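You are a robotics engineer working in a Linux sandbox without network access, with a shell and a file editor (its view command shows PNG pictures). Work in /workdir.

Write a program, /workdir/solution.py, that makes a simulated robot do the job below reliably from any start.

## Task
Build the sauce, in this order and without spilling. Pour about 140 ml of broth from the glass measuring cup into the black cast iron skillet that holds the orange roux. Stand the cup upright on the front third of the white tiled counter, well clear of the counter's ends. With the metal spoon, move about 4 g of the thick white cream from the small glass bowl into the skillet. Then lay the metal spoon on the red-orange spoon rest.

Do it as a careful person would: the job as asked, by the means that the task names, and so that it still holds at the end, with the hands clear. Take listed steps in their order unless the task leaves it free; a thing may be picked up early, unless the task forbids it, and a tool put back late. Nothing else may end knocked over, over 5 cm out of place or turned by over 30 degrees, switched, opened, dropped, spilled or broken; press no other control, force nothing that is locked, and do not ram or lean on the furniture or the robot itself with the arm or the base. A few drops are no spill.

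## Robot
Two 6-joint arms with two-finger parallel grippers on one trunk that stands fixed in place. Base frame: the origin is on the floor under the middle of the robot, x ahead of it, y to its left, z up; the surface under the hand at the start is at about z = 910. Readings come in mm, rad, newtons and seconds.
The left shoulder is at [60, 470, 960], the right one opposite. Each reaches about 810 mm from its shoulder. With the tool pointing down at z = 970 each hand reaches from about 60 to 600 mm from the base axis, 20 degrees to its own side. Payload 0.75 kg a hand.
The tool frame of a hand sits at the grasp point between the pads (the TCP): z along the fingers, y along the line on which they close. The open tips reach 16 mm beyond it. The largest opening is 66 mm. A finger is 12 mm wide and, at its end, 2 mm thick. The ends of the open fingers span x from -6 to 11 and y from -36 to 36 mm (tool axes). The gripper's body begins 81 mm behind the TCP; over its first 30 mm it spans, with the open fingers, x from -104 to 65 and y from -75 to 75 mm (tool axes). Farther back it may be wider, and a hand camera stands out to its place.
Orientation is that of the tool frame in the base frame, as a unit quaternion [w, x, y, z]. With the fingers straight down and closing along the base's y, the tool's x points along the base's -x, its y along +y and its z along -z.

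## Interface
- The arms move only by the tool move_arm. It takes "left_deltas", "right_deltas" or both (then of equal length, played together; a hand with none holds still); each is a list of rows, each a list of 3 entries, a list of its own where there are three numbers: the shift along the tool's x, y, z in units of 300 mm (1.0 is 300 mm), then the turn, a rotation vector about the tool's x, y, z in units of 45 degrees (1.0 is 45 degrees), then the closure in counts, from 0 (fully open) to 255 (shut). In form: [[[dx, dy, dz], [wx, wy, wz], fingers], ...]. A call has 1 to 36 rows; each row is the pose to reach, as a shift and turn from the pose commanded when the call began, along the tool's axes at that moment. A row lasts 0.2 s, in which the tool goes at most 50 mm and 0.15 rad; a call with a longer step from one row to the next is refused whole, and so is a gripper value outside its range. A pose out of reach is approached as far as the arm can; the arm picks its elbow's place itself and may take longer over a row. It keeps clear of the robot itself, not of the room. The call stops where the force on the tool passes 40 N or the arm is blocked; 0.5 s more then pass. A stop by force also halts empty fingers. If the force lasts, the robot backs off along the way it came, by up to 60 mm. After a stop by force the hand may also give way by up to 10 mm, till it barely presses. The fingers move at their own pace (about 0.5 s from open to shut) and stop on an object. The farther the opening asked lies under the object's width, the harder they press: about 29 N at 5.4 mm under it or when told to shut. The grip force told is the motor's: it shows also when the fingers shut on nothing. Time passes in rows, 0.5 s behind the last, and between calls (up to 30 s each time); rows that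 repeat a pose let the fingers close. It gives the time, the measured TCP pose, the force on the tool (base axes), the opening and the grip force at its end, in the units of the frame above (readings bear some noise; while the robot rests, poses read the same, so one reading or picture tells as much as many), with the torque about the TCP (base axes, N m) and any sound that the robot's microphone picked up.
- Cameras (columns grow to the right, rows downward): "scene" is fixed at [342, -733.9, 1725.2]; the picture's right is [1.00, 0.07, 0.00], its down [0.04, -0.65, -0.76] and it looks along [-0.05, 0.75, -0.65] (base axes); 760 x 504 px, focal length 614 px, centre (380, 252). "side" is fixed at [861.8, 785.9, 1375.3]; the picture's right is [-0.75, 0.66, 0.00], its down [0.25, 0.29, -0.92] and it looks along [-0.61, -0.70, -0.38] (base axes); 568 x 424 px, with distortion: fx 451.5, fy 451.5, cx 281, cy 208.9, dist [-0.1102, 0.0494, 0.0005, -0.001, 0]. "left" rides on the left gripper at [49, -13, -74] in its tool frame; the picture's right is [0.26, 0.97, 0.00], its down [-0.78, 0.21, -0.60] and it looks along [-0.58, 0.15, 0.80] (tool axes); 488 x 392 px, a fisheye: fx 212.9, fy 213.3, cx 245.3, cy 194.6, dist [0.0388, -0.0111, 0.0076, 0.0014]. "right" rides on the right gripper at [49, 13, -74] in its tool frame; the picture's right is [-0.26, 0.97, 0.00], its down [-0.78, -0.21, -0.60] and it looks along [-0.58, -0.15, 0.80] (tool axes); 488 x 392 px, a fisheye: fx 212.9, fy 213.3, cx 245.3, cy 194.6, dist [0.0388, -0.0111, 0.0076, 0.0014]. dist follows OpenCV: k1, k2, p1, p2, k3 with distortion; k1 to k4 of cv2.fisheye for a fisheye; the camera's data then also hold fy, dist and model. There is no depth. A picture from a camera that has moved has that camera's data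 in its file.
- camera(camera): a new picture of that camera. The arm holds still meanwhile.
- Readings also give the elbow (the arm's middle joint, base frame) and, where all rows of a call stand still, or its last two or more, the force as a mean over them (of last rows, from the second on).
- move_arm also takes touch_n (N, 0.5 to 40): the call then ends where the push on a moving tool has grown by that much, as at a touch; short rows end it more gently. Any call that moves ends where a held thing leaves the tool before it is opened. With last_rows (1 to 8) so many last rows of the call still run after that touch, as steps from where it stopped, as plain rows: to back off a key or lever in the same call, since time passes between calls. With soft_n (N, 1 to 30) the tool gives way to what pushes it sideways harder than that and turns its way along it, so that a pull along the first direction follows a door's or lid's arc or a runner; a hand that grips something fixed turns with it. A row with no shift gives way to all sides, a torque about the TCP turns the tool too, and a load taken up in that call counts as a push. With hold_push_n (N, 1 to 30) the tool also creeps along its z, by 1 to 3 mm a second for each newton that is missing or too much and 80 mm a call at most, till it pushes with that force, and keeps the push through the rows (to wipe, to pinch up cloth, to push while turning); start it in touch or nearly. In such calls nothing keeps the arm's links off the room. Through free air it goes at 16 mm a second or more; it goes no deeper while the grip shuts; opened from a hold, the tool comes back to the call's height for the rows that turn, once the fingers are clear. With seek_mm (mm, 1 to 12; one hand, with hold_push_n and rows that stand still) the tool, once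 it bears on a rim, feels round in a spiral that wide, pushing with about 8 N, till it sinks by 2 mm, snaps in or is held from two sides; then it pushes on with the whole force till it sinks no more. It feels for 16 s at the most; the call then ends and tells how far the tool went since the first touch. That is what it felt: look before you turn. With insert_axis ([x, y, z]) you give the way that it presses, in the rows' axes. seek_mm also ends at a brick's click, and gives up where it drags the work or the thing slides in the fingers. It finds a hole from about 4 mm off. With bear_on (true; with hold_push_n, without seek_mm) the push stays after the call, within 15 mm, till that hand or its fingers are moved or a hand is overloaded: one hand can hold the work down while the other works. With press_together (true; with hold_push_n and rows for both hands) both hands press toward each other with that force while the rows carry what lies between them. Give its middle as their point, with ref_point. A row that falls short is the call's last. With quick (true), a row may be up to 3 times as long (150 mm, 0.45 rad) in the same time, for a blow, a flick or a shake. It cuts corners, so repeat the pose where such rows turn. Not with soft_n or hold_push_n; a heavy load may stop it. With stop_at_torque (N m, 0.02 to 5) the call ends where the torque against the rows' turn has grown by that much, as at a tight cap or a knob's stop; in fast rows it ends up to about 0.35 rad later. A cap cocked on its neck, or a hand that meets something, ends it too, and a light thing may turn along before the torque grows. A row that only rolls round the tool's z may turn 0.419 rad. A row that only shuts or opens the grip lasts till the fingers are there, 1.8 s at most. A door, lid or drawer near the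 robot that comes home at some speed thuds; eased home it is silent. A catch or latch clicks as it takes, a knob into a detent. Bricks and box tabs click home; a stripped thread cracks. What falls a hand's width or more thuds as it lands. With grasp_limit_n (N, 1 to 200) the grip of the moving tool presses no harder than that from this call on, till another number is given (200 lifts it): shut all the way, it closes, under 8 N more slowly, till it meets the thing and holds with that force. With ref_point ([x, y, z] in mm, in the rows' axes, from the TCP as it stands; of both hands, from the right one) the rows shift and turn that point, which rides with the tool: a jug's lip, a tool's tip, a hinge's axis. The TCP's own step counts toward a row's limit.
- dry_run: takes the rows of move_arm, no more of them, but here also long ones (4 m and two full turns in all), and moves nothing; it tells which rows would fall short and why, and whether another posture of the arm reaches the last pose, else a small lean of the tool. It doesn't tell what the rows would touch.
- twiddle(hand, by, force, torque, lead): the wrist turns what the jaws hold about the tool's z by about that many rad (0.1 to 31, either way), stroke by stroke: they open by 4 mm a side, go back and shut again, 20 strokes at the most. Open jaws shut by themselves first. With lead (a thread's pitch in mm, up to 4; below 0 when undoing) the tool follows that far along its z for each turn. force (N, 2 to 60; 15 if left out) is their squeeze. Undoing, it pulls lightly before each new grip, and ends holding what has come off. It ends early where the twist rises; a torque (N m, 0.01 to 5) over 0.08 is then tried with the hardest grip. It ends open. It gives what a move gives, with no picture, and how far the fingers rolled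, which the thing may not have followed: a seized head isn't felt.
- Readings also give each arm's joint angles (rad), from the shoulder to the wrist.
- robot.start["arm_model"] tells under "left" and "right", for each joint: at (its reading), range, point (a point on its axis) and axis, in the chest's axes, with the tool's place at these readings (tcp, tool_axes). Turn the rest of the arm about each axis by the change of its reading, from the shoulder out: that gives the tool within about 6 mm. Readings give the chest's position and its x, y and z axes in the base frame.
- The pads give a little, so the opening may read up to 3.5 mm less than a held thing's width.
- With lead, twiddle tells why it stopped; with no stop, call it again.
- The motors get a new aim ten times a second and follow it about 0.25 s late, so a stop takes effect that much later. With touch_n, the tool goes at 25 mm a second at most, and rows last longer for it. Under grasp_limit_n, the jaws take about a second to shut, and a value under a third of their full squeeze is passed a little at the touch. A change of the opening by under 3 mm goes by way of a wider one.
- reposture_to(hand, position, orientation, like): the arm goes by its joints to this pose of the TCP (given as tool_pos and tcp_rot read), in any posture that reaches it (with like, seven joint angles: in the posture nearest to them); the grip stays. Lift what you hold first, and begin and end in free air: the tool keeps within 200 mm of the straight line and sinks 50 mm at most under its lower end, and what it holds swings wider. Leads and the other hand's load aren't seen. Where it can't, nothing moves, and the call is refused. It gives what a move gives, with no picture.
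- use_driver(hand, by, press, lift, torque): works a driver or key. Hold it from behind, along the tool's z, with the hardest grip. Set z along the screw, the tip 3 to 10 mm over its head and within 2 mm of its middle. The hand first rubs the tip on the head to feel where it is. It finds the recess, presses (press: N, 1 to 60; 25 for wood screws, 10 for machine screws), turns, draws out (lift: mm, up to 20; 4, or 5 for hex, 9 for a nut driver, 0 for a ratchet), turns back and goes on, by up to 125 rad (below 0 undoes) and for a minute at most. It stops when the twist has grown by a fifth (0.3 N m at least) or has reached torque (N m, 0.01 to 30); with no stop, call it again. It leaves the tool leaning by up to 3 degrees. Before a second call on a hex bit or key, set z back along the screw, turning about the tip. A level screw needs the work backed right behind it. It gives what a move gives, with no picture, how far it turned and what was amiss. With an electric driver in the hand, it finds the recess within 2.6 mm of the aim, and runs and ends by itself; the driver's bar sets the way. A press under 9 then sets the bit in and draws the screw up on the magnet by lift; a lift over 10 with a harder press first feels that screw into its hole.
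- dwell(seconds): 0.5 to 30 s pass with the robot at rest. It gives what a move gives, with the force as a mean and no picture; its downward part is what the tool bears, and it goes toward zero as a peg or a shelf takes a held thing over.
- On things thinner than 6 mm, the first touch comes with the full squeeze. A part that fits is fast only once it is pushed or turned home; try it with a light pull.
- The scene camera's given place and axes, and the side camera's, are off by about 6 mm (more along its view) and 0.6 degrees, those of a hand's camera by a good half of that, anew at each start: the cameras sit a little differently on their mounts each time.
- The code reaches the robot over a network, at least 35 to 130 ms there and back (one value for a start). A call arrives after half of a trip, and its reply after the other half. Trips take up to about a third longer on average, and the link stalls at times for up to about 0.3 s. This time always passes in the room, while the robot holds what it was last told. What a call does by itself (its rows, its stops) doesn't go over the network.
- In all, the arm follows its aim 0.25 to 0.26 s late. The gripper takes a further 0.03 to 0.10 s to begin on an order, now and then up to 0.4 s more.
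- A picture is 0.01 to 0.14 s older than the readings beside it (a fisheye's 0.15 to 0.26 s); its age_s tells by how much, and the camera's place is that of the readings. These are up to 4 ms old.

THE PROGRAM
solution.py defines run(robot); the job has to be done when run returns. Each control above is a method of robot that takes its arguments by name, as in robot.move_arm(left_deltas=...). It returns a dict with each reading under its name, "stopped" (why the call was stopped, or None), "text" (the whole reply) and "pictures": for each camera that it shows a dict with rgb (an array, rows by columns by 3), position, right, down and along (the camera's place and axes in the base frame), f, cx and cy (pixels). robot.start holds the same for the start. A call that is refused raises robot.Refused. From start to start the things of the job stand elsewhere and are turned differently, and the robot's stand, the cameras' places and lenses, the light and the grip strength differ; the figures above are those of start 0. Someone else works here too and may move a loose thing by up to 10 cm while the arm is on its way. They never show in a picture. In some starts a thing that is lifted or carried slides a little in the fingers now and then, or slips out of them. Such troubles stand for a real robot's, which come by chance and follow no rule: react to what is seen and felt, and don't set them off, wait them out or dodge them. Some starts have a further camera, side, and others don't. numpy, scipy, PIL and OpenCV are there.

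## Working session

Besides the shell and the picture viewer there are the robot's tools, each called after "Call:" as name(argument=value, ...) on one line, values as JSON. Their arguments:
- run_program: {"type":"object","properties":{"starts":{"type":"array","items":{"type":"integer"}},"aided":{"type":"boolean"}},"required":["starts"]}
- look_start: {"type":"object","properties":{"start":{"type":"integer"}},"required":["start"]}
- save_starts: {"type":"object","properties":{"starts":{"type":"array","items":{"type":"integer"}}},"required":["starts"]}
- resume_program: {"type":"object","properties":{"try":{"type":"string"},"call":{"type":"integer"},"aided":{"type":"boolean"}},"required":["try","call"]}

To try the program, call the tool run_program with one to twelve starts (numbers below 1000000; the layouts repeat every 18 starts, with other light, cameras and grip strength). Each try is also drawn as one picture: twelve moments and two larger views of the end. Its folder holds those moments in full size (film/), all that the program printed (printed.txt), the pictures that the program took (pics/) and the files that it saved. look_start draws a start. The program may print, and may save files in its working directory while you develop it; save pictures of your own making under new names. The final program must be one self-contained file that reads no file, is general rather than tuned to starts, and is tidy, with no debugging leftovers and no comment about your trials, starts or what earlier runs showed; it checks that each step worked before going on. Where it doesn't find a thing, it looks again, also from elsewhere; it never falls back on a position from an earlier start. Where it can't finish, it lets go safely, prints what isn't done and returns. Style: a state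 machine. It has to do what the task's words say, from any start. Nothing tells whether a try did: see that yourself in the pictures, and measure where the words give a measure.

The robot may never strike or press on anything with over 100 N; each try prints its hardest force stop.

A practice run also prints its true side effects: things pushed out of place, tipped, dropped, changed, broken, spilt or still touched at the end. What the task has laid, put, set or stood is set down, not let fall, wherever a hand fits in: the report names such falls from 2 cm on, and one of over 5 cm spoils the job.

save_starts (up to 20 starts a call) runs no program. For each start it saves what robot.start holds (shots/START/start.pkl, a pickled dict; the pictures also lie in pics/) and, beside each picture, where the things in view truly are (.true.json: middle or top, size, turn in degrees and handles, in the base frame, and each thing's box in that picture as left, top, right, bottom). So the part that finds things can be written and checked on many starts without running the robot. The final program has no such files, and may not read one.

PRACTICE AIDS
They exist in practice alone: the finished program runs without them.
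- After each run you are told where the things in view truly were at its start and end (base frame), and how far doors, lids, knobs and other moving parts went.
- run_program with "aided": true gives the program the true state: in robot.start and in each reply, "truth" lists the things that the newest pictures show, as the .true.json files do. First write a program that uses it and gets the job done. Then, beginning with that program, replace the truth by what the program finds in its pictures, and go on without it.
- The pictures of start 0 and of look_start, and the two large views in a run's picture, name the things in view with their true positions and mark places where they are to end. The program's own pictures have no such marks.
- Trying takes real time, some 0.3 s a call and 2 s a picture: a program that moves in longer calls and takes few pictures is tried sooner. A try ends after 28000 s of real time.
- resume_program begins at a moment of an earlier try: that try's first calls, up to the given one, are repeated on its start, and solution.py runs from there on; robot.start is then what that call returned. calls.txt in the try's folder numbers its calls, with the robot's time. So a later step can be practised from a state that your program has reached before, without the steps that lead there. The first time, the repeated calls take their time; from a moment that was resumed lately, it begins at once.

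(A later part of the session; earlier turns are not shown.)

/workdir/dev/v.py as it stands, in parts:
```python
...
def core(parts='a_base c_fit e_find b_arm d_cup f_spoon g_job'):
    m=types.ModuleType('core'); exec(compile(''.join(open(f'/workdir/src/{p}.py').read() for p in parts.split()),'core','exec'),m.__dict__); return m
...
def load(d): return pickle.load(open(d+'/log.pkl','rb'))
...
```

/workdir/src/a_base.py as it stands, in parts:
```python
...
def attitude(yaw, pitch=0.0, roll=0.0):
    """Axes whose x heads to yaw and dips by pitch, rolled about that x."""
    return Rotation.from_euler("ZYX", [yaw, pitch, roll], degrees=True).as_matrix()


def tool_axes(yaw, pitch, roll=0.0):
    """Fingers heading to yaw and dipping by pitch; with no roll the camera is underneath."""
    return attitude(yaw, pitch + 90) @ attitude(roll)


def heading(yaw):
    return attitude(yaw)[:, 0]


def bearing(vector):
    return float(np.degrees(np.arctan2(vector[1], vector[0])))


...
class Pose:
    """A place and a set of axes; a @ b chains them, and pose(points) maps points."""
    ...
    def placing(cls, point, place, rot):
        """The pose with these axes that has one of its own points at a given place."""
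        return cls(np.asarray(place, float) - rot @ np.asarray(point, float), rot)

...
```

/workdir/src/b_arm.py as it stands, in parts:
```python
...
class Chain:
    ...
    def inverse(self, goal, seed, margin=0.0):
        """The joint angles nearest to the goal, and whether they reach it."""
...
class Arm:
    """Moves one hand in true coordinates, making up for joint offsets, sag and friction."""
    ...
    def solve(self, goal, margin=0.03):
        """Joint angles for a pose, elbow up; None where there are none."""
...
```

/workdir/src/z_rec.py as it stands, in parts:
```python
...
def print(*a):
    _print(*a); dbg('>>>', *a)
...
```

Call:
run_program(starts=[1,4,12,16], aided=true)

```text
start 1: the program ran to its end; ended at 114 s after 83 calls; force stops 0; side effects: broth cup is still touched; picture: runs/025_start1/film.png
truly, at the start (base frame, mm): measuring cup middle [370.0, -210.0, 959.0], turned -135.0 degrees; cast iron skillet middle [315.0, -35.0, 935.0], turned -135.0 degrees; front counter top [350.0, -120.0, 910.0], turned -90.0 degrees; spoon middle [368.0, 381.0, 919.0], turned -3.0 degrees; prep bowl middle [380.0, 210.0, 932.0], turned -90.0 degrees; spoon rest middle [373.0, 498.0, 917.0], turned 90.0 degrees; roasted chilli middle [546.0, -441.0, 938.0], turned -52.0 degrees; roasted chilli middle [543.0, -546.0, 938.0], turned 50.0 degrees; roasted chilli middle [616.0, -461.0, 939.0], turned -110.0 degrees; roasted chilli middle [609.0, -575.0, 938.0], turned 125.0 degrees; wooden board middle [615.0, -565.0, 919.0], turned -89.0 degrees; sausage half slice middle [656.0, 362.0, 935.0], turned -178.0 degrees; top drawer middle [455.0, 430.0, 780.0], slid to 0.0 (shut 0.0, open 475.0); sausage slice middle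 [645.0, 427.0, 935.0], turned -23.0 degrees; shrimp piece middle [670.0, 295.0, 936.0], turned 179.0 degrees; roasted chilli middle [684.0, -439.0, 936.0], turned -78.0 degrees
truly, at the end (base frame, mm): measuring cup middle [353.0, -192.0, 959.0], turned -133.0 degrees; cast iron skillet middle [315.0, -35.0, 935.0], turned -135.0 degrees; front counter top [350.0, -120.0, 910.0], turned -90.0 degrees; spoon middle [368.0, 381.0, 919.0], turned -3.0 degrees; prep bowl middle [380.0, 210.0, 932.0], turned -90.0 degrees; spoon rest middle [373.0, 498.0, 917.0], turned 90.0 degrees; roasted chilli middle [546.0, -441.0, 938.0], turned -52.0 degrees; cooker dial middle [668.0, -224.0, 977.0], turned to 0.0 degrees (shut 0.0, open 120.0); roasted chilli middle [616.0, -461.0, 939.0], turned -110.0 degrees; roasted chilli middle [543.0, -546.0, 938.0], turned 50.0 degrees; roasted chilli middle [684.0, -439.0, 936.0], turned -78.0 degrees; top drawer middle [455.0, 430.0, 780.0], slid to 0.0 (shut 0.0, open 475.0); sausage slice middle [645.0, 427.0, 935.0], turned -23.0 degrees; pasta bowl middle [714.0, -3.0, 945.0], turned -90.0 degrees; pasta bowl middle [714.0, -3.0, 933.0], turned -90.0 degrees; wooden board middle [615.0, -565.0, 919.0], turned -89.0 degrees
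truly, parts that move: top drawer slides from 0 (shut) to 475 (open) mm: 0 at the start, 0 to 0 on the way, 0 at the end; cooker dial turns from 0 (shut) to 120 (open) degrees: 0 at the start, 0 to 0 on the way, 0 at the end
err [-7.37 14.06  0.  ]
p57 z34 push4 s0 tip [-41.7  -3.2  34.7] w6.9 F32.9 200:14/6.9
p51 z34 push4 s0 tip [-41.3  -3.4  34. ] w7.6 F32.9 200:13/7.3
p51 z26 push4 s2 tip [-41.7  -3.4  26. ] w9.2 F32.7 200:14/9.2
p51 z19 push4 s1 tip [-40.5  -3.9  18.8] w9.2 F32.6 200:14/9.2
p45 z22 push4 s1 tip [-39.2  -4.3  22.5] w9.2 F33.0 200:13/9.2
p57 z24 push4 s3 tip [-40.8  -3.5  23.5] w9.2 F32.6 200:14/9.2
p63 z34 push4 s2 tip [-42.9  -2.2  35.1] w6.3 F32.9 200:5/5.9 18:5/5.9 13:5/5.9 9:5/5.9 6:5/5.9 4:12/6.6
 in experiment
    arm.go(home, step=10, learn=False)
    ~~~~~~^^^^^^^^^^^^^^^^^^^^^^^^^^^^
  File "solution.py", line 687, in go
    self.trace([Pose.placing(about, a + (b - a) * t, start.rot @ turn(twist * t)) for t in ease(count)],
    ~~~~~~~~~~^^^^^^^^^^^^^^^^^^^^^^^^^^^^^^^^^^^^^^^^^^^^^^^^^^^^^^^^^^^^^^^^^^^^^^^^^^^^^^^^^^^^^^^^^^
               **options)
               ^^^^^^^^^^
  File "solution.py", line 679, in trace
    self.follow(aims[1:], **options)
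    ~~~~~~~~~~~^^^^^^^^^^^^^^^^^^^^^
  File "solution.py", line 1380, in follow
    _follow(s, *a, **k); show(s)
    ~~~~~~~^^^^^^^^^^^^
  File "solution.py", line 661, in follow
    raise Trouble(f"the {self.side} arm was stopped ({self.reply['stopped'] or 'out of reach'})")
<run_path>.Trouble: the right arm was stopped (stopped in row 5 (right hand): the held thing left the tool; the commanded pose is now the measured one)

wall 343 began 15:59:02

start 4: the program ran to its end; ended at 170 s after 119 calls; force stops 0; side effects: none; picture: runs/025_start4/film.png
truly, at the start (base frame, mm): measuring cup middle [370.0, -210.0, 959.0], turned -135.0 degrees; cast iron skillet middle [315.0, -35.0, 935.0], turned -135.0 degrees; front counter top [350.0, -120.0, 910.0], turned -90.0 degrees; spoon middle [297.0, 334.0, 919.0], turned 4.0 degrees; prep bowl middle [380.0, 210.0, 932.0], turned -90.0 degrees; spoon rest middle [385.0, 520.0, 917.0], turned 137.0 degrees; roasted chilli middle [546.0, -441.0, 938.0], turned -52.0 degrees; roasted chilli middle [543.0, -546.0, 938.0], turned 50.0 degrees; roasted chilli middle [616.0, -461.0, 939.0], turned -110.0 degrees; roasted chilli middle [609.0, -575.0, 938.0], turned 125.0 degrees; wooden board middle [615.0, -565.0, 919.0], turned -89.0 degrees; sausage half slice middle [656.0, 362.0, 935.0], turned -178.0 degrees; shrimp piece middle [670.0, 295.0, 936.0], turned 179.0 degrees; sausage slice middle [645.0, 427.0, 935.0], turned -23.0 degrees; shrimp piece middle [674.0, 242.0, 935.0], turned -102.0 degrees; shrimp piece middle [678.0, 278.0, 935.0], turned 176.0 degrees
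truly, at the end (base frame, mm): measuring cup middle [392.0, -187.0, 959.0], turned -138.0 degrees; cast iron skillet middle [315.0, -35.0, 935.0], turned -135.0 degrees; front counter top [350.0, -120.0, 910.0], turned -90.0 degrees; spoon middle [297.0, 334.0, 919.0], turned 4.0 degrees; prep bowl middle [380.0, 210.0, 932.0], turned -90.0 degrees; spoon rest middle [385.0, 520.0, 917.0], turned 137.0 degrees; roasted chilli middle [546.0, -441.0, 938.0], turned -52.0 degrees; cooker dial middle [668.0, -224.0, 977.0], turned to 0.0 degrees (shut 0.0, open 120.0); roasted chilli middle [616.0, -461.0, 939.0], turned -110.0 degrees; roasted chilli middle [543.0, -546.0, 938.0], turned 50.0 degrees; roasted chilli middle [684.0, -439.0, 936.0], turned -78.0 degrees; top drawer middle [455.0, 430.0, 780.0], slid to 0.0 (shut 0.0, open 475.0); sausage slice middle [645.0, 427.0, 935.0], turned -23.0 degrees; wooden board middle [615.0, -565.0, 919.0], turned -89.0 degrees; roasted chilli middle [609.0, -575.0, 938.0], turned 125.0 degrees; pasta bowl middle [714.0, -3.0, 945.0], turned -90.0 degrees
truly, parts that move: top drawer slides from 0 (shut) to 475 (open) mm: 0 at the start, 0 to 0 on the way, 0 at the end; cooker dial turns from 0 (shut) to 120 (open) degrees: 0 at the start, 0 to 0 on the way, 0 at the end
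err [3.48 7.19 0.  ]
p57 z34 push4 s0 tip [-45.1  -0.3  34.5] w4.5 F33.2 200:2/4.5 18:2/4.7 13:2/4.7 9:2/4.7 6:2/4.8 4:12/5.5
p51 z34 push4 s1 tip [-44.7  -1.1  33. ] w6.4 F33.1 200:11/6.1
p51 z26 push4 s0 tip [-44.1  -1.2  26.8] w8.8 F33.2 200:12/7.8
p51 z19 push4 s0 tip [-42.   -0.3  18. ] w9.2 F33.2 200:14/9.2
p45 z22 push4 s0 tip [-42.6  -1.3  22.4] w9.4 F32.9 200:14/9.4
p57 z24 push4 s0 tip [-43.4  -0.9  23.2] w9.2 F33.1 200:14/9.4
p63 z34 push4 s1 tip [-45.1  -1.   34.9] w3.8 F32.8 200:2/3.8 18:2/4.2 13:2/4.2 9:2/4.2 6:5/4.5 4:12/5.1
p51 z24 push-5 s0 tip [-49.   -1.1  23.5] w9.4 F33.1 200:13/9.4
p40 z28 push4 s0 tip [-42.5  -0.4  27.5] w9.0 F32.9 200:14/8.5
p57 z34 push-4 s1 tip [-50.5  -1.8  33.8] w8.6 F32.7 200:11/7.4
wall 475 began 15:58:59

start 12: the program ran to its end; ended at 177 s after 127 calls; force stops 0; side effects: none; picture: runs/025_start12/film.png
truly, at the start (base frame, mm): measuring cup middle [420.0, -160.0, 959.0], turned -135.0 degrees; cast iron skillet middle [365.0, 15.0, 935.0], turned -135.0 degrees; front counter top [400.0, -70.0, 910.0], turned -90.0 degrees; spoon middle [386.0, 420.0, 919.0], turned 165.0 degrees; prep bowl middle [430.0, 260.0, 932.0], turned -90.0 degrees; spoon rest middle [410.0, 535.0, 917.0], turned -90.0 degrees; roasted chilli middle [593.0, -496.0, 938.0], turned 50.0 degrees; roasted chilli middle [596.0, -391.0, 938.0], turned -52.0 degrees; roasted chilli middle [659.0, -525.0, 938.0], turned 125.0 degrees; roasted chilli middle [666.0, -411.0, 939.0], turned -110.0 degrees; wooden board middle [665.0, -515.0, 919.0], turned -89.0 degrees; top drawer middle [505.0, 480.0, 780.0], slid to 0.0 (shut 0.0, open 475.0)
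truly, at the end (base frame, mm): measuring cup middle [435.0, -127.0, 959.0], turned -134.0 degrees; cast iron skillet middle [365.0, 15.0, 935.0], turned -135.0 degrees; front counter top [400.0, -70.0, 910.0], turned -90.0 degrees; spoon middle [386.0, 420.0, 919.0], turned 165.0 degrees; prep bowl middle [430.0, 260.0, 932.0], turned -90.0 degrees; spoon rest middle [410.0, 535.0, 917.0], turned -90.0 degrees; roasted chilli middle [596.0, -391.0, 938.0], turned -52.0 degrees; cooker dial middle [718.0, -174.0, 977.0], turned to 0.0 degrees (shut 0.0, open 120.0); roasted chilli middle [666.0, -411.0, 939.0], turned -110.0 degrees; roasted chilli middle [593.0, -496.0, 938.0], turned 50.0 degrees; roasted chilli middle [734.0, -389.0, 936.0], turned -78.0 degrees; top drawer middle [505.0, 480.0, 780.0], slid to 0.0 (shut 0.0, open 475.0); pasta bowl middle [764.0, 47.0, 945.0], turned -90.0 degrees; wooden board middle [665.0, -515.0, 919.0], turned -89.0 degrees; roasted chilli middle [659.0, -525.0, 938.0], turned 125.0 degrees; pasta bowl middle [764.0, 47.0, 933.0], turned -90.0 degrees
truly, parts that move: top drawer slides from 0 (shut) to 475 (open) mm: 0 at the start, 0 to 0 on the way, 0 at the end; cooker dial turns from 0 (shut) to 120 (open) degrees: 0 at the start, 0 to 0 on the way, 0 at the end
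err [ 2.18 11.14  0.  ]
p57 z34 push4 s0 tip [-45.8  -2.2  35.1] w4.6 F23.0 200:3/4.6 18:3/4.6 13:3/4.6 9:8/5.0 6:9/5.3
p51 z34 push4 s0 tip [-45.1  -2.4  35.5] w5.3 F23.1 200:3/5.3 18:3/5.3 13:4/5.3 9:9/5.9
p51 z26 push4 s1 tip [-43.8  -2.3  26.5] w8.9 F22.8 200:10/7.6
p51 z19 push4 s0 tip [-43.1  -2.4  17.4] w9.2 F22.6 200:12/9.2
p45 z22 push4 s0 tip [-43.9  -2.6  22.4] w9.2 F23.3 200:13/9.2
p57 z24 push4 s1 tip [-43.9  -1.7  22.2] w9.2 F22.7 200:12/9.2
p63 z34 push4 s1 tip [-45.5  -1.5  33.6] w4.0 F23.3 200:3/4.0 18:3/4.0 13:3/4.0 9:3/4.3 6:9/5.0
p51 z24 push-5 s0 tip [-50.1  -2.3  25.9] w9.2 F23.1 200:10/9.2
p40 z28 push4 s0 tip [-44.1  -2.6  27.4] w8.6 F22.7 200:12/7.9
p57 z34 push-4 s0 tip [-50.   -1.6  35. ] w7.6 F23.0 200:10/7.3
wall 460 began 15:58:59

start 16: the program ran to its end; ended at 23 s after 17 calls; force stops 1, the hardest at 40 N; side effects: none; picture: runs/025_start16/film.png
truly, at the start (base frame, mm): measuring cup middle [420.0, -360.0, 959.0], turned -135.0 degrees; cast iron skillet middle [365.0, -185.0, 935.0], turned -135.0 degrees; front counter top [400.0, -270.0, 910.0], turned -90.0 degrees; spoon middle [364.0, 165.0, 919.0], turned -7.0 degrees; prep bowl middle [430.0, 60.0, 932.0], turned -90.0 degrees; spoon rest middle [410.0, 335.0, 917.0], turned -90.0 degrees
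truly, at the end (base frame, mm): measuring cup middle [421.0, -358.0, 961.0], turned -134.0 degrees; cast iron skillet middle [365.0, -185.0, 935.0], turned -135.0 degrees; front counter top [400.0, -270.0, 910.0], turned -90.0 degrees; spoon middle [364.0, 165.0, 919.0], turned -7.0 degrees; prep bowl middle [430.0, 60.0, 932.0], turned -90.0 degrees; spoon rest middle [410.0, 335.0, 917.0], turned -90.0 degrees; roasted chilli middle [596.0, -591.0, 938.0], turned -52.0 degrees; cooker dial middle [718.0, -374.0, 977.0], turned to 0.0 degrees (shut 0.0, open 120.0); roasted chilli middle [666.0, -611.0, 939.0], turned -110.0 degrees; stove oven dial middle [312.0, 635.0, 833.0], turned to 0.0 degrees (shut 0.0, open 260.0); roasted chilli middle [593.0, -696.0, 938.0], turned 50.0 degrees; burner grate middle [480.0, 715.0, 909.0], turned -90.0 degrees; roasted chilli middle [734.0, -590.0, 936.0], turned -78.0 degrees; roasted chilli middle [659.0, -725.0, 938.0], turned 125.0 degrees; wooden board middle [665.0, -715.0, 919.0], turned -89.0 degrees
truly, parts that move: stove oven dial turns from 0 (shut) to 260 (open) degrees: 0 at the start, 0 to 0 on the way, 0 at the end; cooker dial turns from 0 (shut) to 120 (open) degrees: 0 at the start, 0 to 0 on the way, 0 at the end
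err [3.7  9.07 0.  ]
Traceback (most recent call last):
  File "solution.py", line 1390, in run
    _run(Recorder(robot))
    ~~~~^^^^^^^^^^^^^^^^^
  File "solution.py", line 1316, in run
    Job(robot).run()
    ~~~~~~~~~~~~~~^^
  File "solution.py", line 1420, in experiment
    arm.go(grasp(s, 45)); arm.settle(2)
                          ~~~~~~~~~~^^^
  File "solution.py", line 705, in settle
    self.follow([self.aim])
    ~~~~~~~~~~~^^^^^^^^^^^^
  File "solution.py", line 1380, in follow
    _follow(s, *a, **k); show(s)
    ~~~~~~~^^^^^^^^^^^^
  File "solution.py", line 661, in follow
    raise Trouble(f"the {self.side} arm was stopped ({self.reply['stopped'] or 'out of reach'})")
<run_path>.Trouble: the right arm was stopped (stopped in row 2 (right hand): the force on the tool passed its limit at 40 N (the readings are from after the stop); the commanded pose is now the measured one)

wall 58 began 15:59:04
```

```bash
cd /workdir; grep -v 'survey\|rise' runs/024_start12/debug.txt | sed 's/ q \[[^]]*\]//; s/rot \[[^]]*\]//' | cut -c1-190 | sed -n 8,200p
```

```text
   #21 t=28.3 w6 r take_cup aim [ 386.  -189.   955.4] err [1.2 1.8 2.1]  F [-7.0, -4.7, 2.3] w 5.0 ([420.0, -159.0, 959.0], -135.0, 0, 910.0)
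   [pic 9 call 22 right take_cup] ([420.0, -159.0, 959.0], -135.0, 0, 910.0)
   #23 t=30.4 w4 r take_cup.carry_cup aim [ 387.1 -187.2  982.5] err [ -1.6  -2.5 -15.6]  F [3.1, 4.0, -18.3] w 5.0 ([418.0, -162.0, 965.0], -135.0, 3, 912.0)
   [pic 10 call 24 right take_cup.watch_cup] ([418.0, -162.0, 965.0], -135.0, 3, 912.0)
   #25 t=32.5 w4 r take_cup.carry_cup aim [ 387.6 -186.7 1037.6] err [-1.1  0.4 -4.3]  F [2.0, 3.8, -16.4] w 5.0 ([419.0, -159.0, 1034.0], -135.0, 0, 986.0)
   #26 t=34.7 w7 r pour aim [ 350.6 -102.2 1023.8] err [ 1.  -1.3  2.1]  F [-11.7, -11.5, -9.0] w 5.0 ([367.0, -65.0, 1028.0], -108.0, 1, 977.0)
   [pic 11 call 27 right pour.watch_cup] ([367.0, -65.0, 1028.0], -108.0, 1, 977.0)
pan 0.41 [ 0.76 -0.84  0.06]
   #28 t=37.6 w12 r pour.tip_cup aim [ 347.6 -111.8 1051.6] err [ 0.7 -0.1  1.6]  F [-11.6, -13.6, -13.0] w 5.0 ([364.0, -75.0, 1041.0], -108.0, 17, 976.0)
   [pic 12 call 29 right pour.watch_cup] ([364.0, -75.0, 1041.0], -108.0, 17, 976.0)
   #30 t=44.7 w113 r pour.tip_cup aim [ 348.8 -107.9 1074.2] err [-0.7  1.3  1.1]  F [-11.7, -16.8, -15.4] w 5.0 ([361.0, -77.0, 1049.0], -107.0, 38, 971.0)
   [pic 13 call 31 right pour.watch_cup] ([361.0, -77.0, 1049.0], -107.0, 38, 971.0)
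tilted 39.35 38.45 51.5 60.22
   #32 t=49.8 w52 r pour.tip_cup aim [ 350.9 -101.7 1023. ] err [-1.4 -0.9 -5.1]  F [12.1, 13.3, -4.3] w 5.0 ([364.0, -64.0, 1019.0], -107.0, 0, 969.0)
   [pic 14 call 33 right pour.watch_cup] ([364.0, -64.0, 1019.0], -107.0, 0, 969.0)
upright 60.43 67.93 6.0
   #34 t=54.1 w17 r pour.tip_cup aim [ 348.  -111.  1069.7] err [-0.4  1.3  4. ]  F [-12.4, -16.5, -15.9] w 5.0 ([362.0, -79.0, 1049.0], -108.0, 34, 973.0)
   [pic 15 call 35 right pour.watch_cup] ([362.0, -79.0, 1049.0], -108.0, 34, 973.0)
   #36 t=59.6 w104 r pour.tip_cup aim [ 350.8 -101.9 1079.6] err [0.7 1.4 1.6]  F [-14.4, -20.1, -17.2] w 5.0 ([363.0, -76.0, 1049.0], -108.0, 48, 969.0)
   [pic 16 call 37 right pour.watch_cup] ([363.0, -76.0, 1049.0], -108.0, 48, 969.0)
tilted 48.46 48.68 46.5 44.77
   #38 t=65.5 w54 r pour.tip_cup aim [ 351.  -101.4 1022.9] err [-2.5 -1.1 -5.2]  F [11.2, 12.0, -4.1] w 5.0 ([363.0, -64.0, 1018.0], -107.0, 1, 968.0)
   [pic 17 call 39 right pour.watch_cup] ([363.0, -64.0, 1018.0], -107.0, 1, 968.0)
upright 48.26 127.21 6.0
   #40 t=70.5 w16 r pour.tip_cup aim [ 350.1 -105.7 1073.6] err [-0.8  0.8  2.4]  F [-14.2, -18.5, -15.5] w 5.0 ([362.0, -76.0, 1048.0], -108.0, 40, 969.0)
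   [pic 18 call 41 right pour.watch_cup] ([362.0, -76.0, 1048.0], -108.0, 40, 969.0)
   #42 t=74.1 w19 r pour.tip_cup aim [ 351.3 -100.2 1077.8] err [-0.1  1.   1.8]  F [-13.8, -20.0, -16.7] w 5.0 ([364.0, -73.0, 1049.0], -108.0, 44, 969.0)
   [pic 19 call 43 right pour.watch_cup] ([364.0, -73.0, 1049.0], -108.0, 44, 969.0)
tilted 48.76 48.82 45.99 46.35
   #44 t=80.0 w24 r pour.tip_cup aim [ 351.7  -99.1 1023.1] err [-0.8 -3.6 -5.1]  F [12.1, 12.4, -4.7] w 5.0 ([366.0, -64.0, 1021.0], -107.0, 3, 969.0)
   [pic 20 call 45 right pour.watch_cup] ([366.0, -64.0, 1021.0], -107.0, 3, 969.0)
upright 46.94 133.41 6.0
   #46 t=82.4 w4 r stand_cup.put_cup_down.carry_cup aim [ 362.9 -193.8 1032.6] err [-1.2  0.4  1.2]  F [13.6, 10.6, -4.9] w 5.0 ([385.0, -158.0, 1035.0], -120.0, 1, 985.0)
   #47 t=84.0 w3 r stand_cup.put_cup_down.carry_cup aim [ 362.9 -193.8  982.6] err [0.1 0.7 2.7]  F [0.3, -1.8, 3.1] w 5.0 ([386.0, -158.0, 987.0], -120.0, 2, 936.0)
   [pic 21 call 48 right stand_cup.put_cup_down.watch_cup] ([386.0, -158.0, 987.0], -120.0, 2, 936.0)
   #49 t=85.7 w3 r stand_cup.put_cup_down.carry_cup aim [ 362.8 -194.1  964.7] err [1.4 0.  3.1]  F [0.4, -2.0, 1.5] w 5.0 ([388.0, -159.0, 969.0], -120.0, 1, 919.0)
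   #50 t=87.5 w6 r stand_cup.put_cup_down.carry_cup aim [ 362.8 -194.1  947.7] err [1.1 0.9 9.6]  F [-0.3, -3.6, 10.2] w 5.0 ([387.0, -158.0, 959.0], -120.0, 2, 908.0)
   #51 t=89.0 w2 r stand_cup.put_cup_down aim [ 362.8 -194.1  947.7] err [1.1 1.3 7. ]  F [0.3, 0.3, 5.9] w 38.0 ([388.0, -156.0, 959.0], -120.0, 0, 910.0)
   #52 t=91.2 w3 r stand_cup.put_cup_down aim [ 328.  -252.8 1020.8] err [0.4 0.6 6.1]  F [1.7, 3.3, -8.8] w 38.0 ([388.0, -156.0, 959.0], -120.0, 0, 910.0)
   #53 t=92.6 w4 r stand_cup.put_cup_down aim [ 328.  -252.8 1070.8] err [ 1.3 -0.  -0.9]  F [3.9, 0.5, -7.7] w 66.0 ([388.0, -156.0, 959.0], -120.0, 0, 910.0)
   #54 t=94.2 w2 r check_cup aim [ 371.1 -158.8 1075.3] err [ 1.2 -0.3 -2.9]  F [-10.2, -10.3, -7.5] w 66.0 ([388.0, -156.0, 959.0], -120.0, 0, 910.0)
   [pic 22 call 55 right check_cup] ([388.0, -156.0, 959.0], -120.0, 0, 910.0)
>>> 134 ml of broth are poured, and the cup stands upright.
   #69 t=122.2 w12 l take_spoon.move_left aim [ 357.8  329.5 1149.2] err [0.  0.3 1.1]  F [-13.6, 5.1, -11.6] w 66.0 ([386.0, 420.0, 919.0], 165.0, 0, 910.0)
   #70 t=125.4 w5 l take_spoon.move_left aim [ 387.3  418.5 1070. ] err [ 1.2 -0.6  0.6]  F [-2.5, -0.6, 1.5] w 66.0 ([386.0, 420.0, 919.0], 165.0, 0, 910.0)
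   #71 t=126.6 w1 l take_spoon.move_left aim [ 387.3  418.6 1059.4] err [ 0.9  0.3 -0.6]  F [16.6, -3.8, 5.4] w 66.0 ([386.0, 420.0, 919.0], 165.0, 0, 910.0)
   [pic 29 call 72 left take_spoon] ([386.0, 420.0, 919.0], 165.0, 0, 910.0)
   #73 t=128.5 w2 l take_spoon.move_left aim [387.9 419.1 974.1] err [-0.6 -0.7  0.9]  F [2.0, -0.8, 6.7] w 32.0 ([386.0, 420.0, 919.0], 165.0, 0, 910.0)
   [pic 30 call 74 left take_spoon] ([386.0, 420.0, 919.0], 165.0, 0, 910.0)
   #75 t=129.9 w1 l take_spoon.move_left aim [387.  418.6 944.5] err [ 0.6 -0.3  1.3]  F [2.0, -0.1, 6.3] w 32.0 ([386.0, 420.0, 919.0], 165.0, 0, 910.0)
   [pic 31 call 76 left take_spoon] ([386.0, 420.0, 919.0], 165.0, 0, 910.0)
   #77 t=131.7 w2 l take_spoon aim [387.2 418.3 928.4] err [-0.4 -0.3  0.8]  F [3.2, -0.8, 6.8] w 32.0 ([386.0, 420.0, 919.0], 165.0, 0, 910.0)
   #78 t=133.4 w3 l take_spoon aim [387.2 418.3 928.4] err [-0.7 -0.3 -0. ]  F [6.3, -0.6, 9.1] w 5.9 ([386.0, 420.0, 919.0], 164.0, 1, 910.0)
   #79 t=134.8 w2 l take_spoon aim [387.2 418.3 946.4] err [-1.   1.1 -4. ]  F [0.2, -0.9, -9.7] w 5.9 ([385.0, 421.0, 933.0], 164.0, 1, 923.0)
   [pic 32 call 80 left take_spoon.watch_spoon] ([385.0, 421.0, 933.0], 164.0, 1, 923.0)
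spoon 0.94 5.9 [94.36 -1.1  14.68] -0.26
   #81 t=136.8 w4 l take_spoon aim [ 387.2  418.3 1046.4] err [ 0.6 -0.6 -2.6]  F [-0.8, 1.0, -9.0] w 5.9 ([387.0, 419.0, 1034.0], 163.0, 0, 1025.0)
   #82 t=138.1 w8 l scoop.move_left aim [ 387.2  418.3 1070. ] err [-0.9 -0.5 -1.9]  F [1.2, 0.5, -8.8] w 5.9 ([385.0, 419.0, 1059.0], 163.0, 0, 1049.0)
   #83 t=143.1 w9 l scoop.move_left aim [ 359.3  268.4 1070. ] err [-0.4  0.4  4.3]  F [10.3, -9.9, 4.9] w 5.9 ([366.0, 268.0, 1065.0], -7.0, 14, 1033.0)
   #84 t=144.3 w2 l scoop.move_left aim [ 359.3  268.4 1031.1] err [-1.2  2.8  1.9]  F [-0.7, -2.4, 6.1] w 5.9 ([366.0, 271.0, 1024.0], -7.0, 14, 993.0)
   [pic 33 call 85 left scoop.watch_spoon] ([366.0, 271.0, 1024.0], -7.0, 14, 993.0)
spoon 0.76 5.9 [94.29 -1.24 14.71] -0.43
load 0.0
   #86 t=147.8 w5 l scoop.dip aim [ 364.   267.5 1007.4] err [ 2.2 -0.8 -1.7]  F [-13.0, 7.3, -6.5] w 5.9 ([366.0, 267.0, 996.0], -7.0, 30, 940.0)
   [pic 34 call 87 left scoop.dip.watch_spoon] ([366.0, 267.0, 996.0], -7.0, 30, 940.0)
spoon 0.89 5.9 [94.32 -1.17 14.9 ] -0.64
bowl 0.79 [-0.23  0.64 -0.86]
   #88 t=149.3 w3 l scoop.dip aim [ 363.9  268.1 1006.7] err [-0.4 -1.1 -3.3]  F [14.1, -9.6, 1.0] w 5.9 ([363.0, 268.0, 994.0], -7.0, 31, 937.0)
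   #89 t=150.3 w2 l scoop.dip aim [ 363.9  268.1 1006.7] err [-0.9 -0.4 -1.6]  F [14.3, -9.9, 2.3] w 5.9 ([362.0, 268.0, 995.0], -7.0, 31, 939.0)
   #90 t=151.4 w2 l scoop.dip aim [ 363.9  268.1 1006.7] err [ 1.5  0.6 -0.6]  F [11.2, -8.9, 0.5] w 5.9 ([365.0, 270.0, 996.0], -7.0, 30, 941.0)
   #91 t=152.4 w2 l scoop.dip aim [ 363.9  268.1 1006.7] err [ 0.3  0.3 -0.2]  F [8.1, -5.3, -3.5] w 5.9 ([364.0, 269.0, 996.0], -7.0, 31, 940.0)
   #92 t=154.6 w11 l scoop.dip aim [366.8 267.7 978.7] err [ 1.3 -0.6  2.6]  F [1.6, -1.6, 6.3] w 5.9 ([368.0, 268.0, 971.0], -7.0, 30, 916.0)
dip 12.0 -9.05
   #93 t=156.2 w11 l scoop.dip aim [ 358.4  268.8 1036.9] err [-1.7 -0.8 -0.4]  F [1.6, -0.4, -9.2] w 5.9 ([362.0, 268.0, 1027.0], -7.0, 4, 1011.0)
   #94 t=158.5 w7 l scoop.dip aim [ 360.   268.6 1031.3] err [-0.9 -0.   1.8]  F [9.4, -10.4, 3.0] w 5.9 ([367.0, 268.0, 1024.0], -7.0, 13, 994.0)
   [pic 35 call 95 left scoop.watch_spoon] ([367.0, 268.0, 1024.0], -7.0, 13, 994.0)
spoon 0.89 5.9 [94.33 -1.26 14.28] -0.41
load 7.18
   #96 t=162.0 w11 l scoop.dip aim [ 363.7  267.4 1008. ] err [ 0.6 -0.8 -0. ]  F [-13.1, 7.9, -7.3] w 5.9 ([364.0, 268.0, 998.0], -8.0, 31, 942.0)
   [pic 36 call 97 left scoop.dip.watch_spoon] ([364.0, 268.0, 998.0], -8.0, 31, 942.0)
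spoon 0.77 5.9 [94.32 -1.43 13.12] 0.28
bowl 0.53 [-1.06 -0.52 -1.62]
   #98 t=163.6 w9 l scoop.dip aim [ 362.6  267.1 1006.3] err [ 1.8 -0.2 -1. ]  F [15.0, -7.7, 3.1] w 5.9 ([364.0, 268.0, 995.0], -7.0, 30, 940.0)
   #99 t=164.6 w3 l scoop.dip aim [ 362.6  267.1 1006.3] err [ 1.2 -0.  -1. ]  F [14.9, -8.8, 2.7] w 5.9 ([363.0, 268.0, 995.0], -7.0, 30, 939.0)
   #100 t=165.6 w2 l scoop.dip aim [ 362.6  267.1 1006.3] err [-0.9 -0.9  0.1]  F [14.7, -9.6, 2.2] w 5.9 ([361.0, 267.0, 996.0], -8.0, 30, 941.0)
   #101 t=166.6 w2 l scoop.dip aim [ 362.6  267.1 1006.3] err [-0.8 -0.2 -0.2]  F [11.7, -8.3, 2.6] w 5.9 ([361.0, 268.0, 996.0], -8.0, 30, 941.0)
   #102 t=168.9 w9 l scoop.dip aim [365.6 266.8 980.3] err [1.1 1.8 1.1]  F [0.9, -2.5, 5.7] w 5.9 ([366.0, 269.0, 971.0], -7.0, 30, 916.0)
dip 10.09 -8.53
   #103 t=170.5 w11 l scoop.dip aim [ 357.1  267.9 1036.5] err [-0.1  2.3 -1.2]  F [2.5, -0.3, -9.9] w 5.9 ([363.0, 270.0, 1025.0], -7.0, 5, 1009.0)
   #104 t=172.7 w6 l scoop.dip aim [ 358.7  267.7 1030.8] err [-1.   1.4 -0.2]  F [10.3, -8.7, 3.0] w 5.9 ([365.0, 269.0, 1021.0], -7.0, 14, 990.0)
   [pic 37 call 105 left scoop.watch_spoon] ([365.0, 269.0, 1021.0], -7.0, 14, 990.0)
spoon 0.89 5.9 [94.34 -0.92 13.1 ] 0.22
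load 5.95
   #106 t=176.2 w8 l scoop.dip aim [ 364.3  267.4 1007.4] err [ 1.9 -0.4 -0.7]  F [-12.5, 7.6, -6.8] w 5.9 ([366.0, 268.0, 996.0], -8.0, 31, 940.0)
   [pic 38 call 107 left scoop.dip.watch_spoon] ([366.0, 268.0, 996.0], -8.0, 31, 940.0)
spoon 0.74 5.9 [94.48 -1.06 11.97] 0.85
bowl 0.79 [-0.55  0.32 -0.66]
   #108 t=177.8 w3 l scoop.dip aim [ 363.6  267.7 1006.9] err [ 0.1  0.6 -0.4]  F [15.2, -8.4, 3.6] w 5.9 ([363.0, 269.0, 996.0], -7.0, 30, 940.0)
   #109 t=180.0 w8 l scoop.dip aim [366.6 267.4 982. ] err [-0.4 -0.2  2. ]  F [1.6, -0.6, 5.4] w 5.9 ([366.0, 268.0, 974.0], -7.0, 30, 919.0)
dip 8.92 -6.36
   #110 t=181.6 w11 l scoop.dip aim [ 357.9  268.5 1036.9] err [-1.9  1.3 -3. ]  F [2.2, -1.2, -8.8] w 5.9 ([362.0, 270.0, 1024.0], -7.0, 5, 1006.0)
   #111 t=183.8 w7 l scoop.dip aim [ 359.5  268.3 1031.2] err [-0.9  1.4 -0.4]  F [9.1, -9.5, 2.5] w 5.9 ([366.0, 270.0, 1022.0], -7.0, 14, 990.0)
   [pic 39 call 112 left scoop.watch_spoon] ([366.0, 270.0, 1022.0], -7.0, 14, 990.0)
spoon 0.92 5.9 [94.24 -0.66 12.4 ] 0.61
load 6.77
   #113 t=187.0 w6 l drop_cream aim [ 315.5  126.5 1031.6] err [-0.3 -0.4 -0.8]  F [-5.7, 12.7, -5.7] w 5.9 ([321.0, 124.0, 1020.0], -27.0, 8, 999.0)
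   [pic 40 call 114 left drop_cream.watch_spoon] ([321.0, 124.0, 1020.0], -27.0, 8, 999.0)
spoon 0.75 5.9 [94.25 -0.56 12.62] 0.4
load 6.85
   #115 t=195.0 w61 l drop_cream aim [ 334.7  144.7 1026.9] err [ 1.5  1.6 -0.7]  F [0.0, -0.2, 4.3] w 5.9 ([350.0, 150.0, 1026.0], -62.0, 92, 1005.0)
   #116 t=199.7 w13 l drop_cream aim [ 318.9  123.5 1038.1] err [-1.5 -1.4  0.8]  F [0.7, -3.9, -6.3] w 5.9 ([323.0, 121.0, 1028.0], -28.0, 5, 1011.0)
   [pic 41 call 117 left drop_cream.watch_spoon] ([323.0, 121.0, 1028.0], -28.0, 5, 1011.0)
spoon 0.9 5.9 [93.9  -0.84 12.81] 0.16
>>> 6.9 g of cream are in the skillet.
   #118 t=201.3 w3 l lay_spoon.move_left aim [ 318.9  123.5 1070. ] err [-0.4 -0.6 -2.8]  F [-0.1, -1.3, -9.1] w 5.9 ([324.0, 122.0, 1056.0], -28.0, 4, 1040.0)
   #120 t=211.4 w7 l lay_spoon.move_left aim [ 399.7  534.1 1070. ] err [-1.2 -0.5  0.9]  F [12.6, 1.4, 6.2] w 5.9 ([404.0, 535.0, 1061.0], 0.0, 1, 1051.0)
   #121 t=212.6 w2 l lay_spoon.move_left aim [ 399.7  534.1 1062.1] err [0.8 1.5 1.7]  F [-0.5, 0.0, 5.6] w 5.9 ([405.0, 537.0, 1054.0], 0.0, 1, 1043.0)
   [pic 42 call 122 left lay_spoon.watch_spoon] ([405.0, 537.0, 1054.0], 0.0, 1, 1043.0)
spoon 0.89 5.9 [94.17 -0.89 11.4 ] 0.93
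   #123 t=214.5 w3 l lay_spoon.move_left aim [400.8 535.5 978.7] err [-0.4 -0.8 -0. ]  F [1.3, -0.2, 6.4] w 5.9 ([406.0, 536.0, 969.0], 0.0, 1, 959.0)
   [pic 43 call 124 left lay_spoon.watch_spoon] ([406.0, 536.0, 969.0], 0.0, 1, 959.0)
spoon 0.77 5.9 [94.07 -0.91 12.13] 0.52
   #125 t=216.0 w2 l lay_spoon.put_spoon_back aim [400.  533.9 952.4] err [ 1.9 -1.7  2.6]  F [-0.3, 1.7, 7.6] w 5.9 ([407.0, 534.0, 945.0], 0.0, 1, 935.0)
   #126 t=217.4 w3 l lay_spoon.put_spoon_back aim [400.  533.9 938.4] err [ 0.3 -0.4  1.7]  F [1.0, -1.1, 7.8] w 5.9 ([406.0, 535.0, 930.0], 0.0, 1, 920.0)
   #127 t=220.1 w4 l lay_spoon.put_spoon_back aim [400.  533.9 938.4] err [ 1.  -0.2  1.6]  F [3.5, 2.1, 2.5] w 17.8 ([407.0, 535.0, 923.0], 0.0, 0, 914.0)
   #128 t=221.5 w2 l lay_spoon.put_spoon_back aim [400.  533.9 968.4] err [ 0.7  0.4 -0.5]  F [2.4, -0.9, -10.6] w 17.8 ([407.0, 535.0, 923.0], 0.0, 0, 914.0)
   #129 t=223.5 w5 l lay_spoon.put_spoon_back aim [ 400.   533.9 1088.4] err [-3.1  0.6 -0.4]  F [1.2, 0.1, -8.9] w 65.7 ([407.0, 535.0, 923.0], 0.0, 0, 914.0)
   [pic 44 call 130 left check_spoon] ([407.0, 535.0, 923.0], 0.0, 0, 914.0)
   #131 t=227.6 w5 l check_spoon.park aim [ 280.   470.1 1160. ] err [1.8 1.7 1.1]  F [3.2, 1.1, -7.2] w 65.7 ([407.0, 535.0, 923.0], 0.0, 0, 914.0)
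>>> The sauce is built.
>>> wall 1061 began 15:36:29
```

```bash
cd /workdir; python dev/v.py 24:12 'l:(take|scoop|drop|lay|check)' 5 0.78
```

```text
(no output)
```

View /workdir/dev/m1.png

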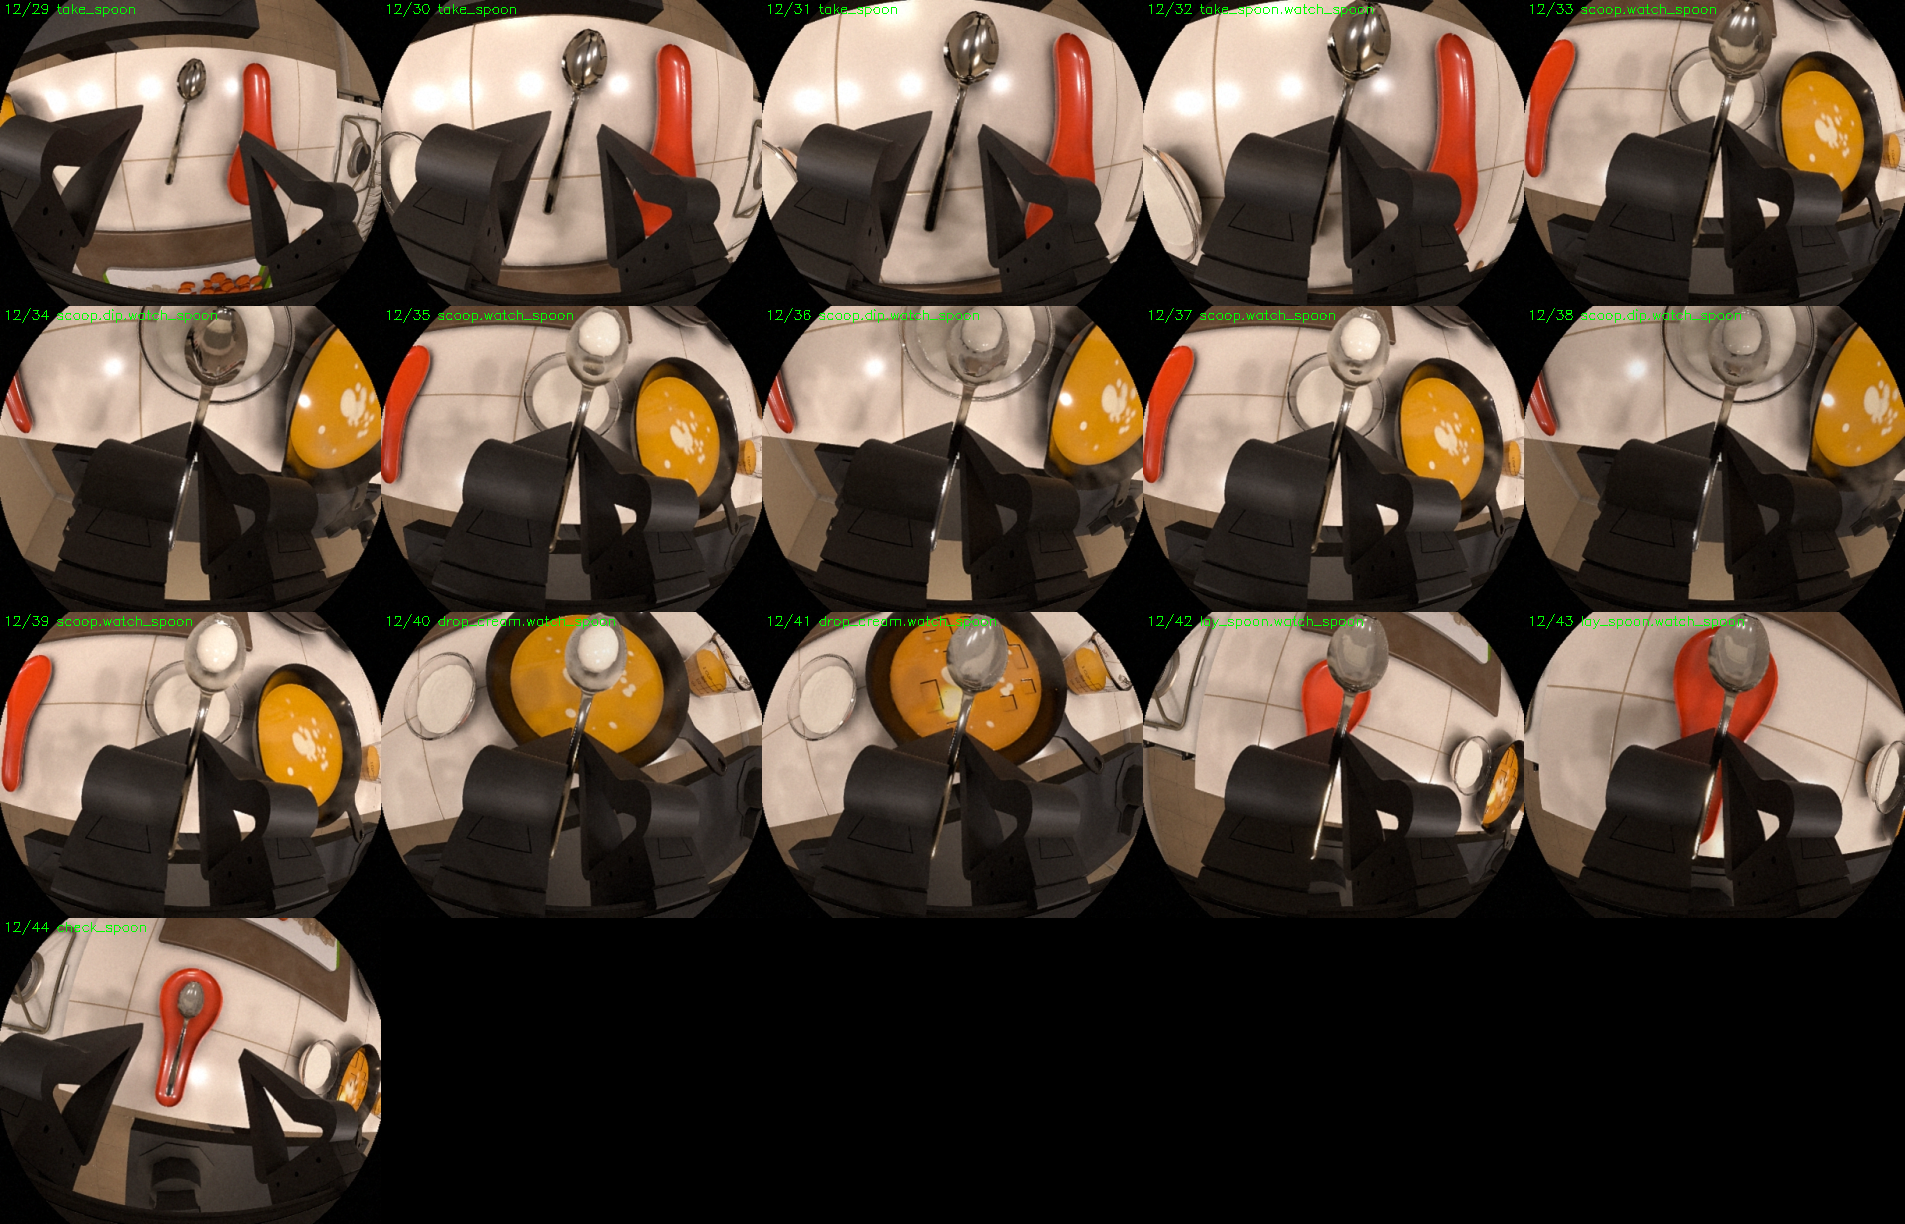

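```bash
cd /workdir/dev; cat > t21.py <<'E'
from v import *
C=core()
class R: pass
r=R(); r.start=pickle.load(open('/workdir/shots/0/start.pkl','rb'))
arm=C.Arm(r,'right'); arm.chain.high[4]=3
print(arm.chain.points, arm.chain.tool.pos)
for pan in ((412,62),(362,62),(412,12),(362,12)):
  pan=np.r_[pan,910.]
  for gp in (57,60,63):
   hold=C.Pose.placing(C.FINGERTIP, [-45.5, 0, 34], C.tool_axes(0, gp, 180)).inverse()
   out=[]
   for short,h in ((60,64),(80,62),(95,62),(80,40),(95,35),(95,20)):
        rel=10
        yaw=C.bearing(pan-arm.chain.shoulder)+rel
        def P(tilt):
            a=np.radians(tilt); lip=pan-short*C.heading(yaw)+(h+96*np.cos(a)-19*np.sin(a))*C.UP
            return C.Pose.placing(C.CUP_LIP,lip,C.attitude(yaw,tilt))@hold.inverse()
        q=arm.solve(P(47.5)); out.append(f"{short}/{h}:"+('  --  ' if q is None else f"{q[2]:.2f},{q[4]:.2f},{q[5]:.2f}"))
   print(pan[:2],gp,' '.join(out))
E
python t21.py
```

```text
[[  60.  -469.9  911.9]
 [  60.  -469.9  960. ]
 [  17.4 -469.9 1262.9]
 [ 207.1 -469.8 1326.3]
 [ 301.9 -469.7 1358. ]
 [ 301.1 -469.8 1253.2]] [ 300.5 -469.9 1158.2]
[412.  62.] 57 60/64:0.48,2.21,2.89 80/62:0.76,2.09,2.89 95/62:0.89,2.03,2.89 80/40:0.88,1.99,2.90 95/35:1.01,1.93,2.89 95/20:1.07,1.87,2.90
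[412.  62.] 60 60/64:  --   80/62:0.66,2.17,2.88 95/62:0.81,2.11,2.88 80/40:0.80,2.07,2.89 95/35:0.95,2.00,2.89 95/20:1.01,1.94,2.90
[412.  62.] 63 60/64:  --   80/62:0.54,2.27,2.87 95/62:0.73,2.19,2.88 80/40:0.70,2.16,2.89 95/35:0.88,2.07,2.89 95/20:0.94,2.02,2.90
[362.  62.] 57 60/64:0.81,2.07,2.90 80/62:0.98,2.00,2.89 95/62:1.08,1.96,2.89 80/40:1.07,1.92,2.90 95/35:1.18,1.87,2.89 95/20:1.24,1.82,2.90
[362.  62.] 60 60/64:0.72,2.15,2.89 80/62:0.91,2.07,2.89 95/62:1.02,2.03,2.89 80/40:1.01,1.99,2.90 95/35:1.13,1.93,2.89 95/20:1.18,1.88,2.90
[362.  62.] 63 60/64:0.62,2.24,2.89 80/62:0.84,2.14,2.89 95/62:0.96,2.09,2.88 80/40:0.95,2.05,2.90 95/35:1.07,1.99,2.89 95/20:1.13,1.94,2.90
[412.  12.] 57 60/64:0.93,2.02,2.90 80/62:1.08,1.96,2.89 95/62:1.17,1.93,2.89 80/40:1.17,1.88,2.90 95/35:1.27,1.84,2.89 95/20:1.32,1.79,2.90
[412.  12.] 60 60/64:0.86,2.09,2.90 80/62:1.02,2.03,2.89 95/62:1.12,1.99,2.89 80/40:1.11,1.95,2.90 95/35:1.22,1.90,2.90 95/20:1.27,1.85,2.90
[412.  12.] 63 60/64:0.79,2.17,2.89 80/62:0.96,2.09,2.89 95/62:1.06,2.06,2.89 80/40:1.06,2.01,2.90 95/35:1.17,1.96,2.90 95/20:1.22,1.91,2.90
[362.  12.] 57 60/64:1.12,1.95,2.90 80/62:1.24,1.91,2.89 95/62:1.32,1.89,2.89 80/40:1.32,1.83,2.90 95/35:1.41,1.80,2.89 95/20:1.46,1.75,2.90
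[362.  12.] 60 60/64:1.07,2.02,2.90 80/62:1.20,1.97,2.89 95/62:1.27,1.94,2.89 80/40:1.28,1.89,2.90 95/35:1.37,1.85,2.89 95/20:1.42,1.80,2.90
[362.  12.] 63 60/64:1.01,2.08,2.90 80/62:1.15,2.03,2.89 95/62:1.23,2.00,2.89 80/40:1.23,1.95,2.90 95/35:1.33,1.91,2.90 95/20:1.37,1.86,2.90
```

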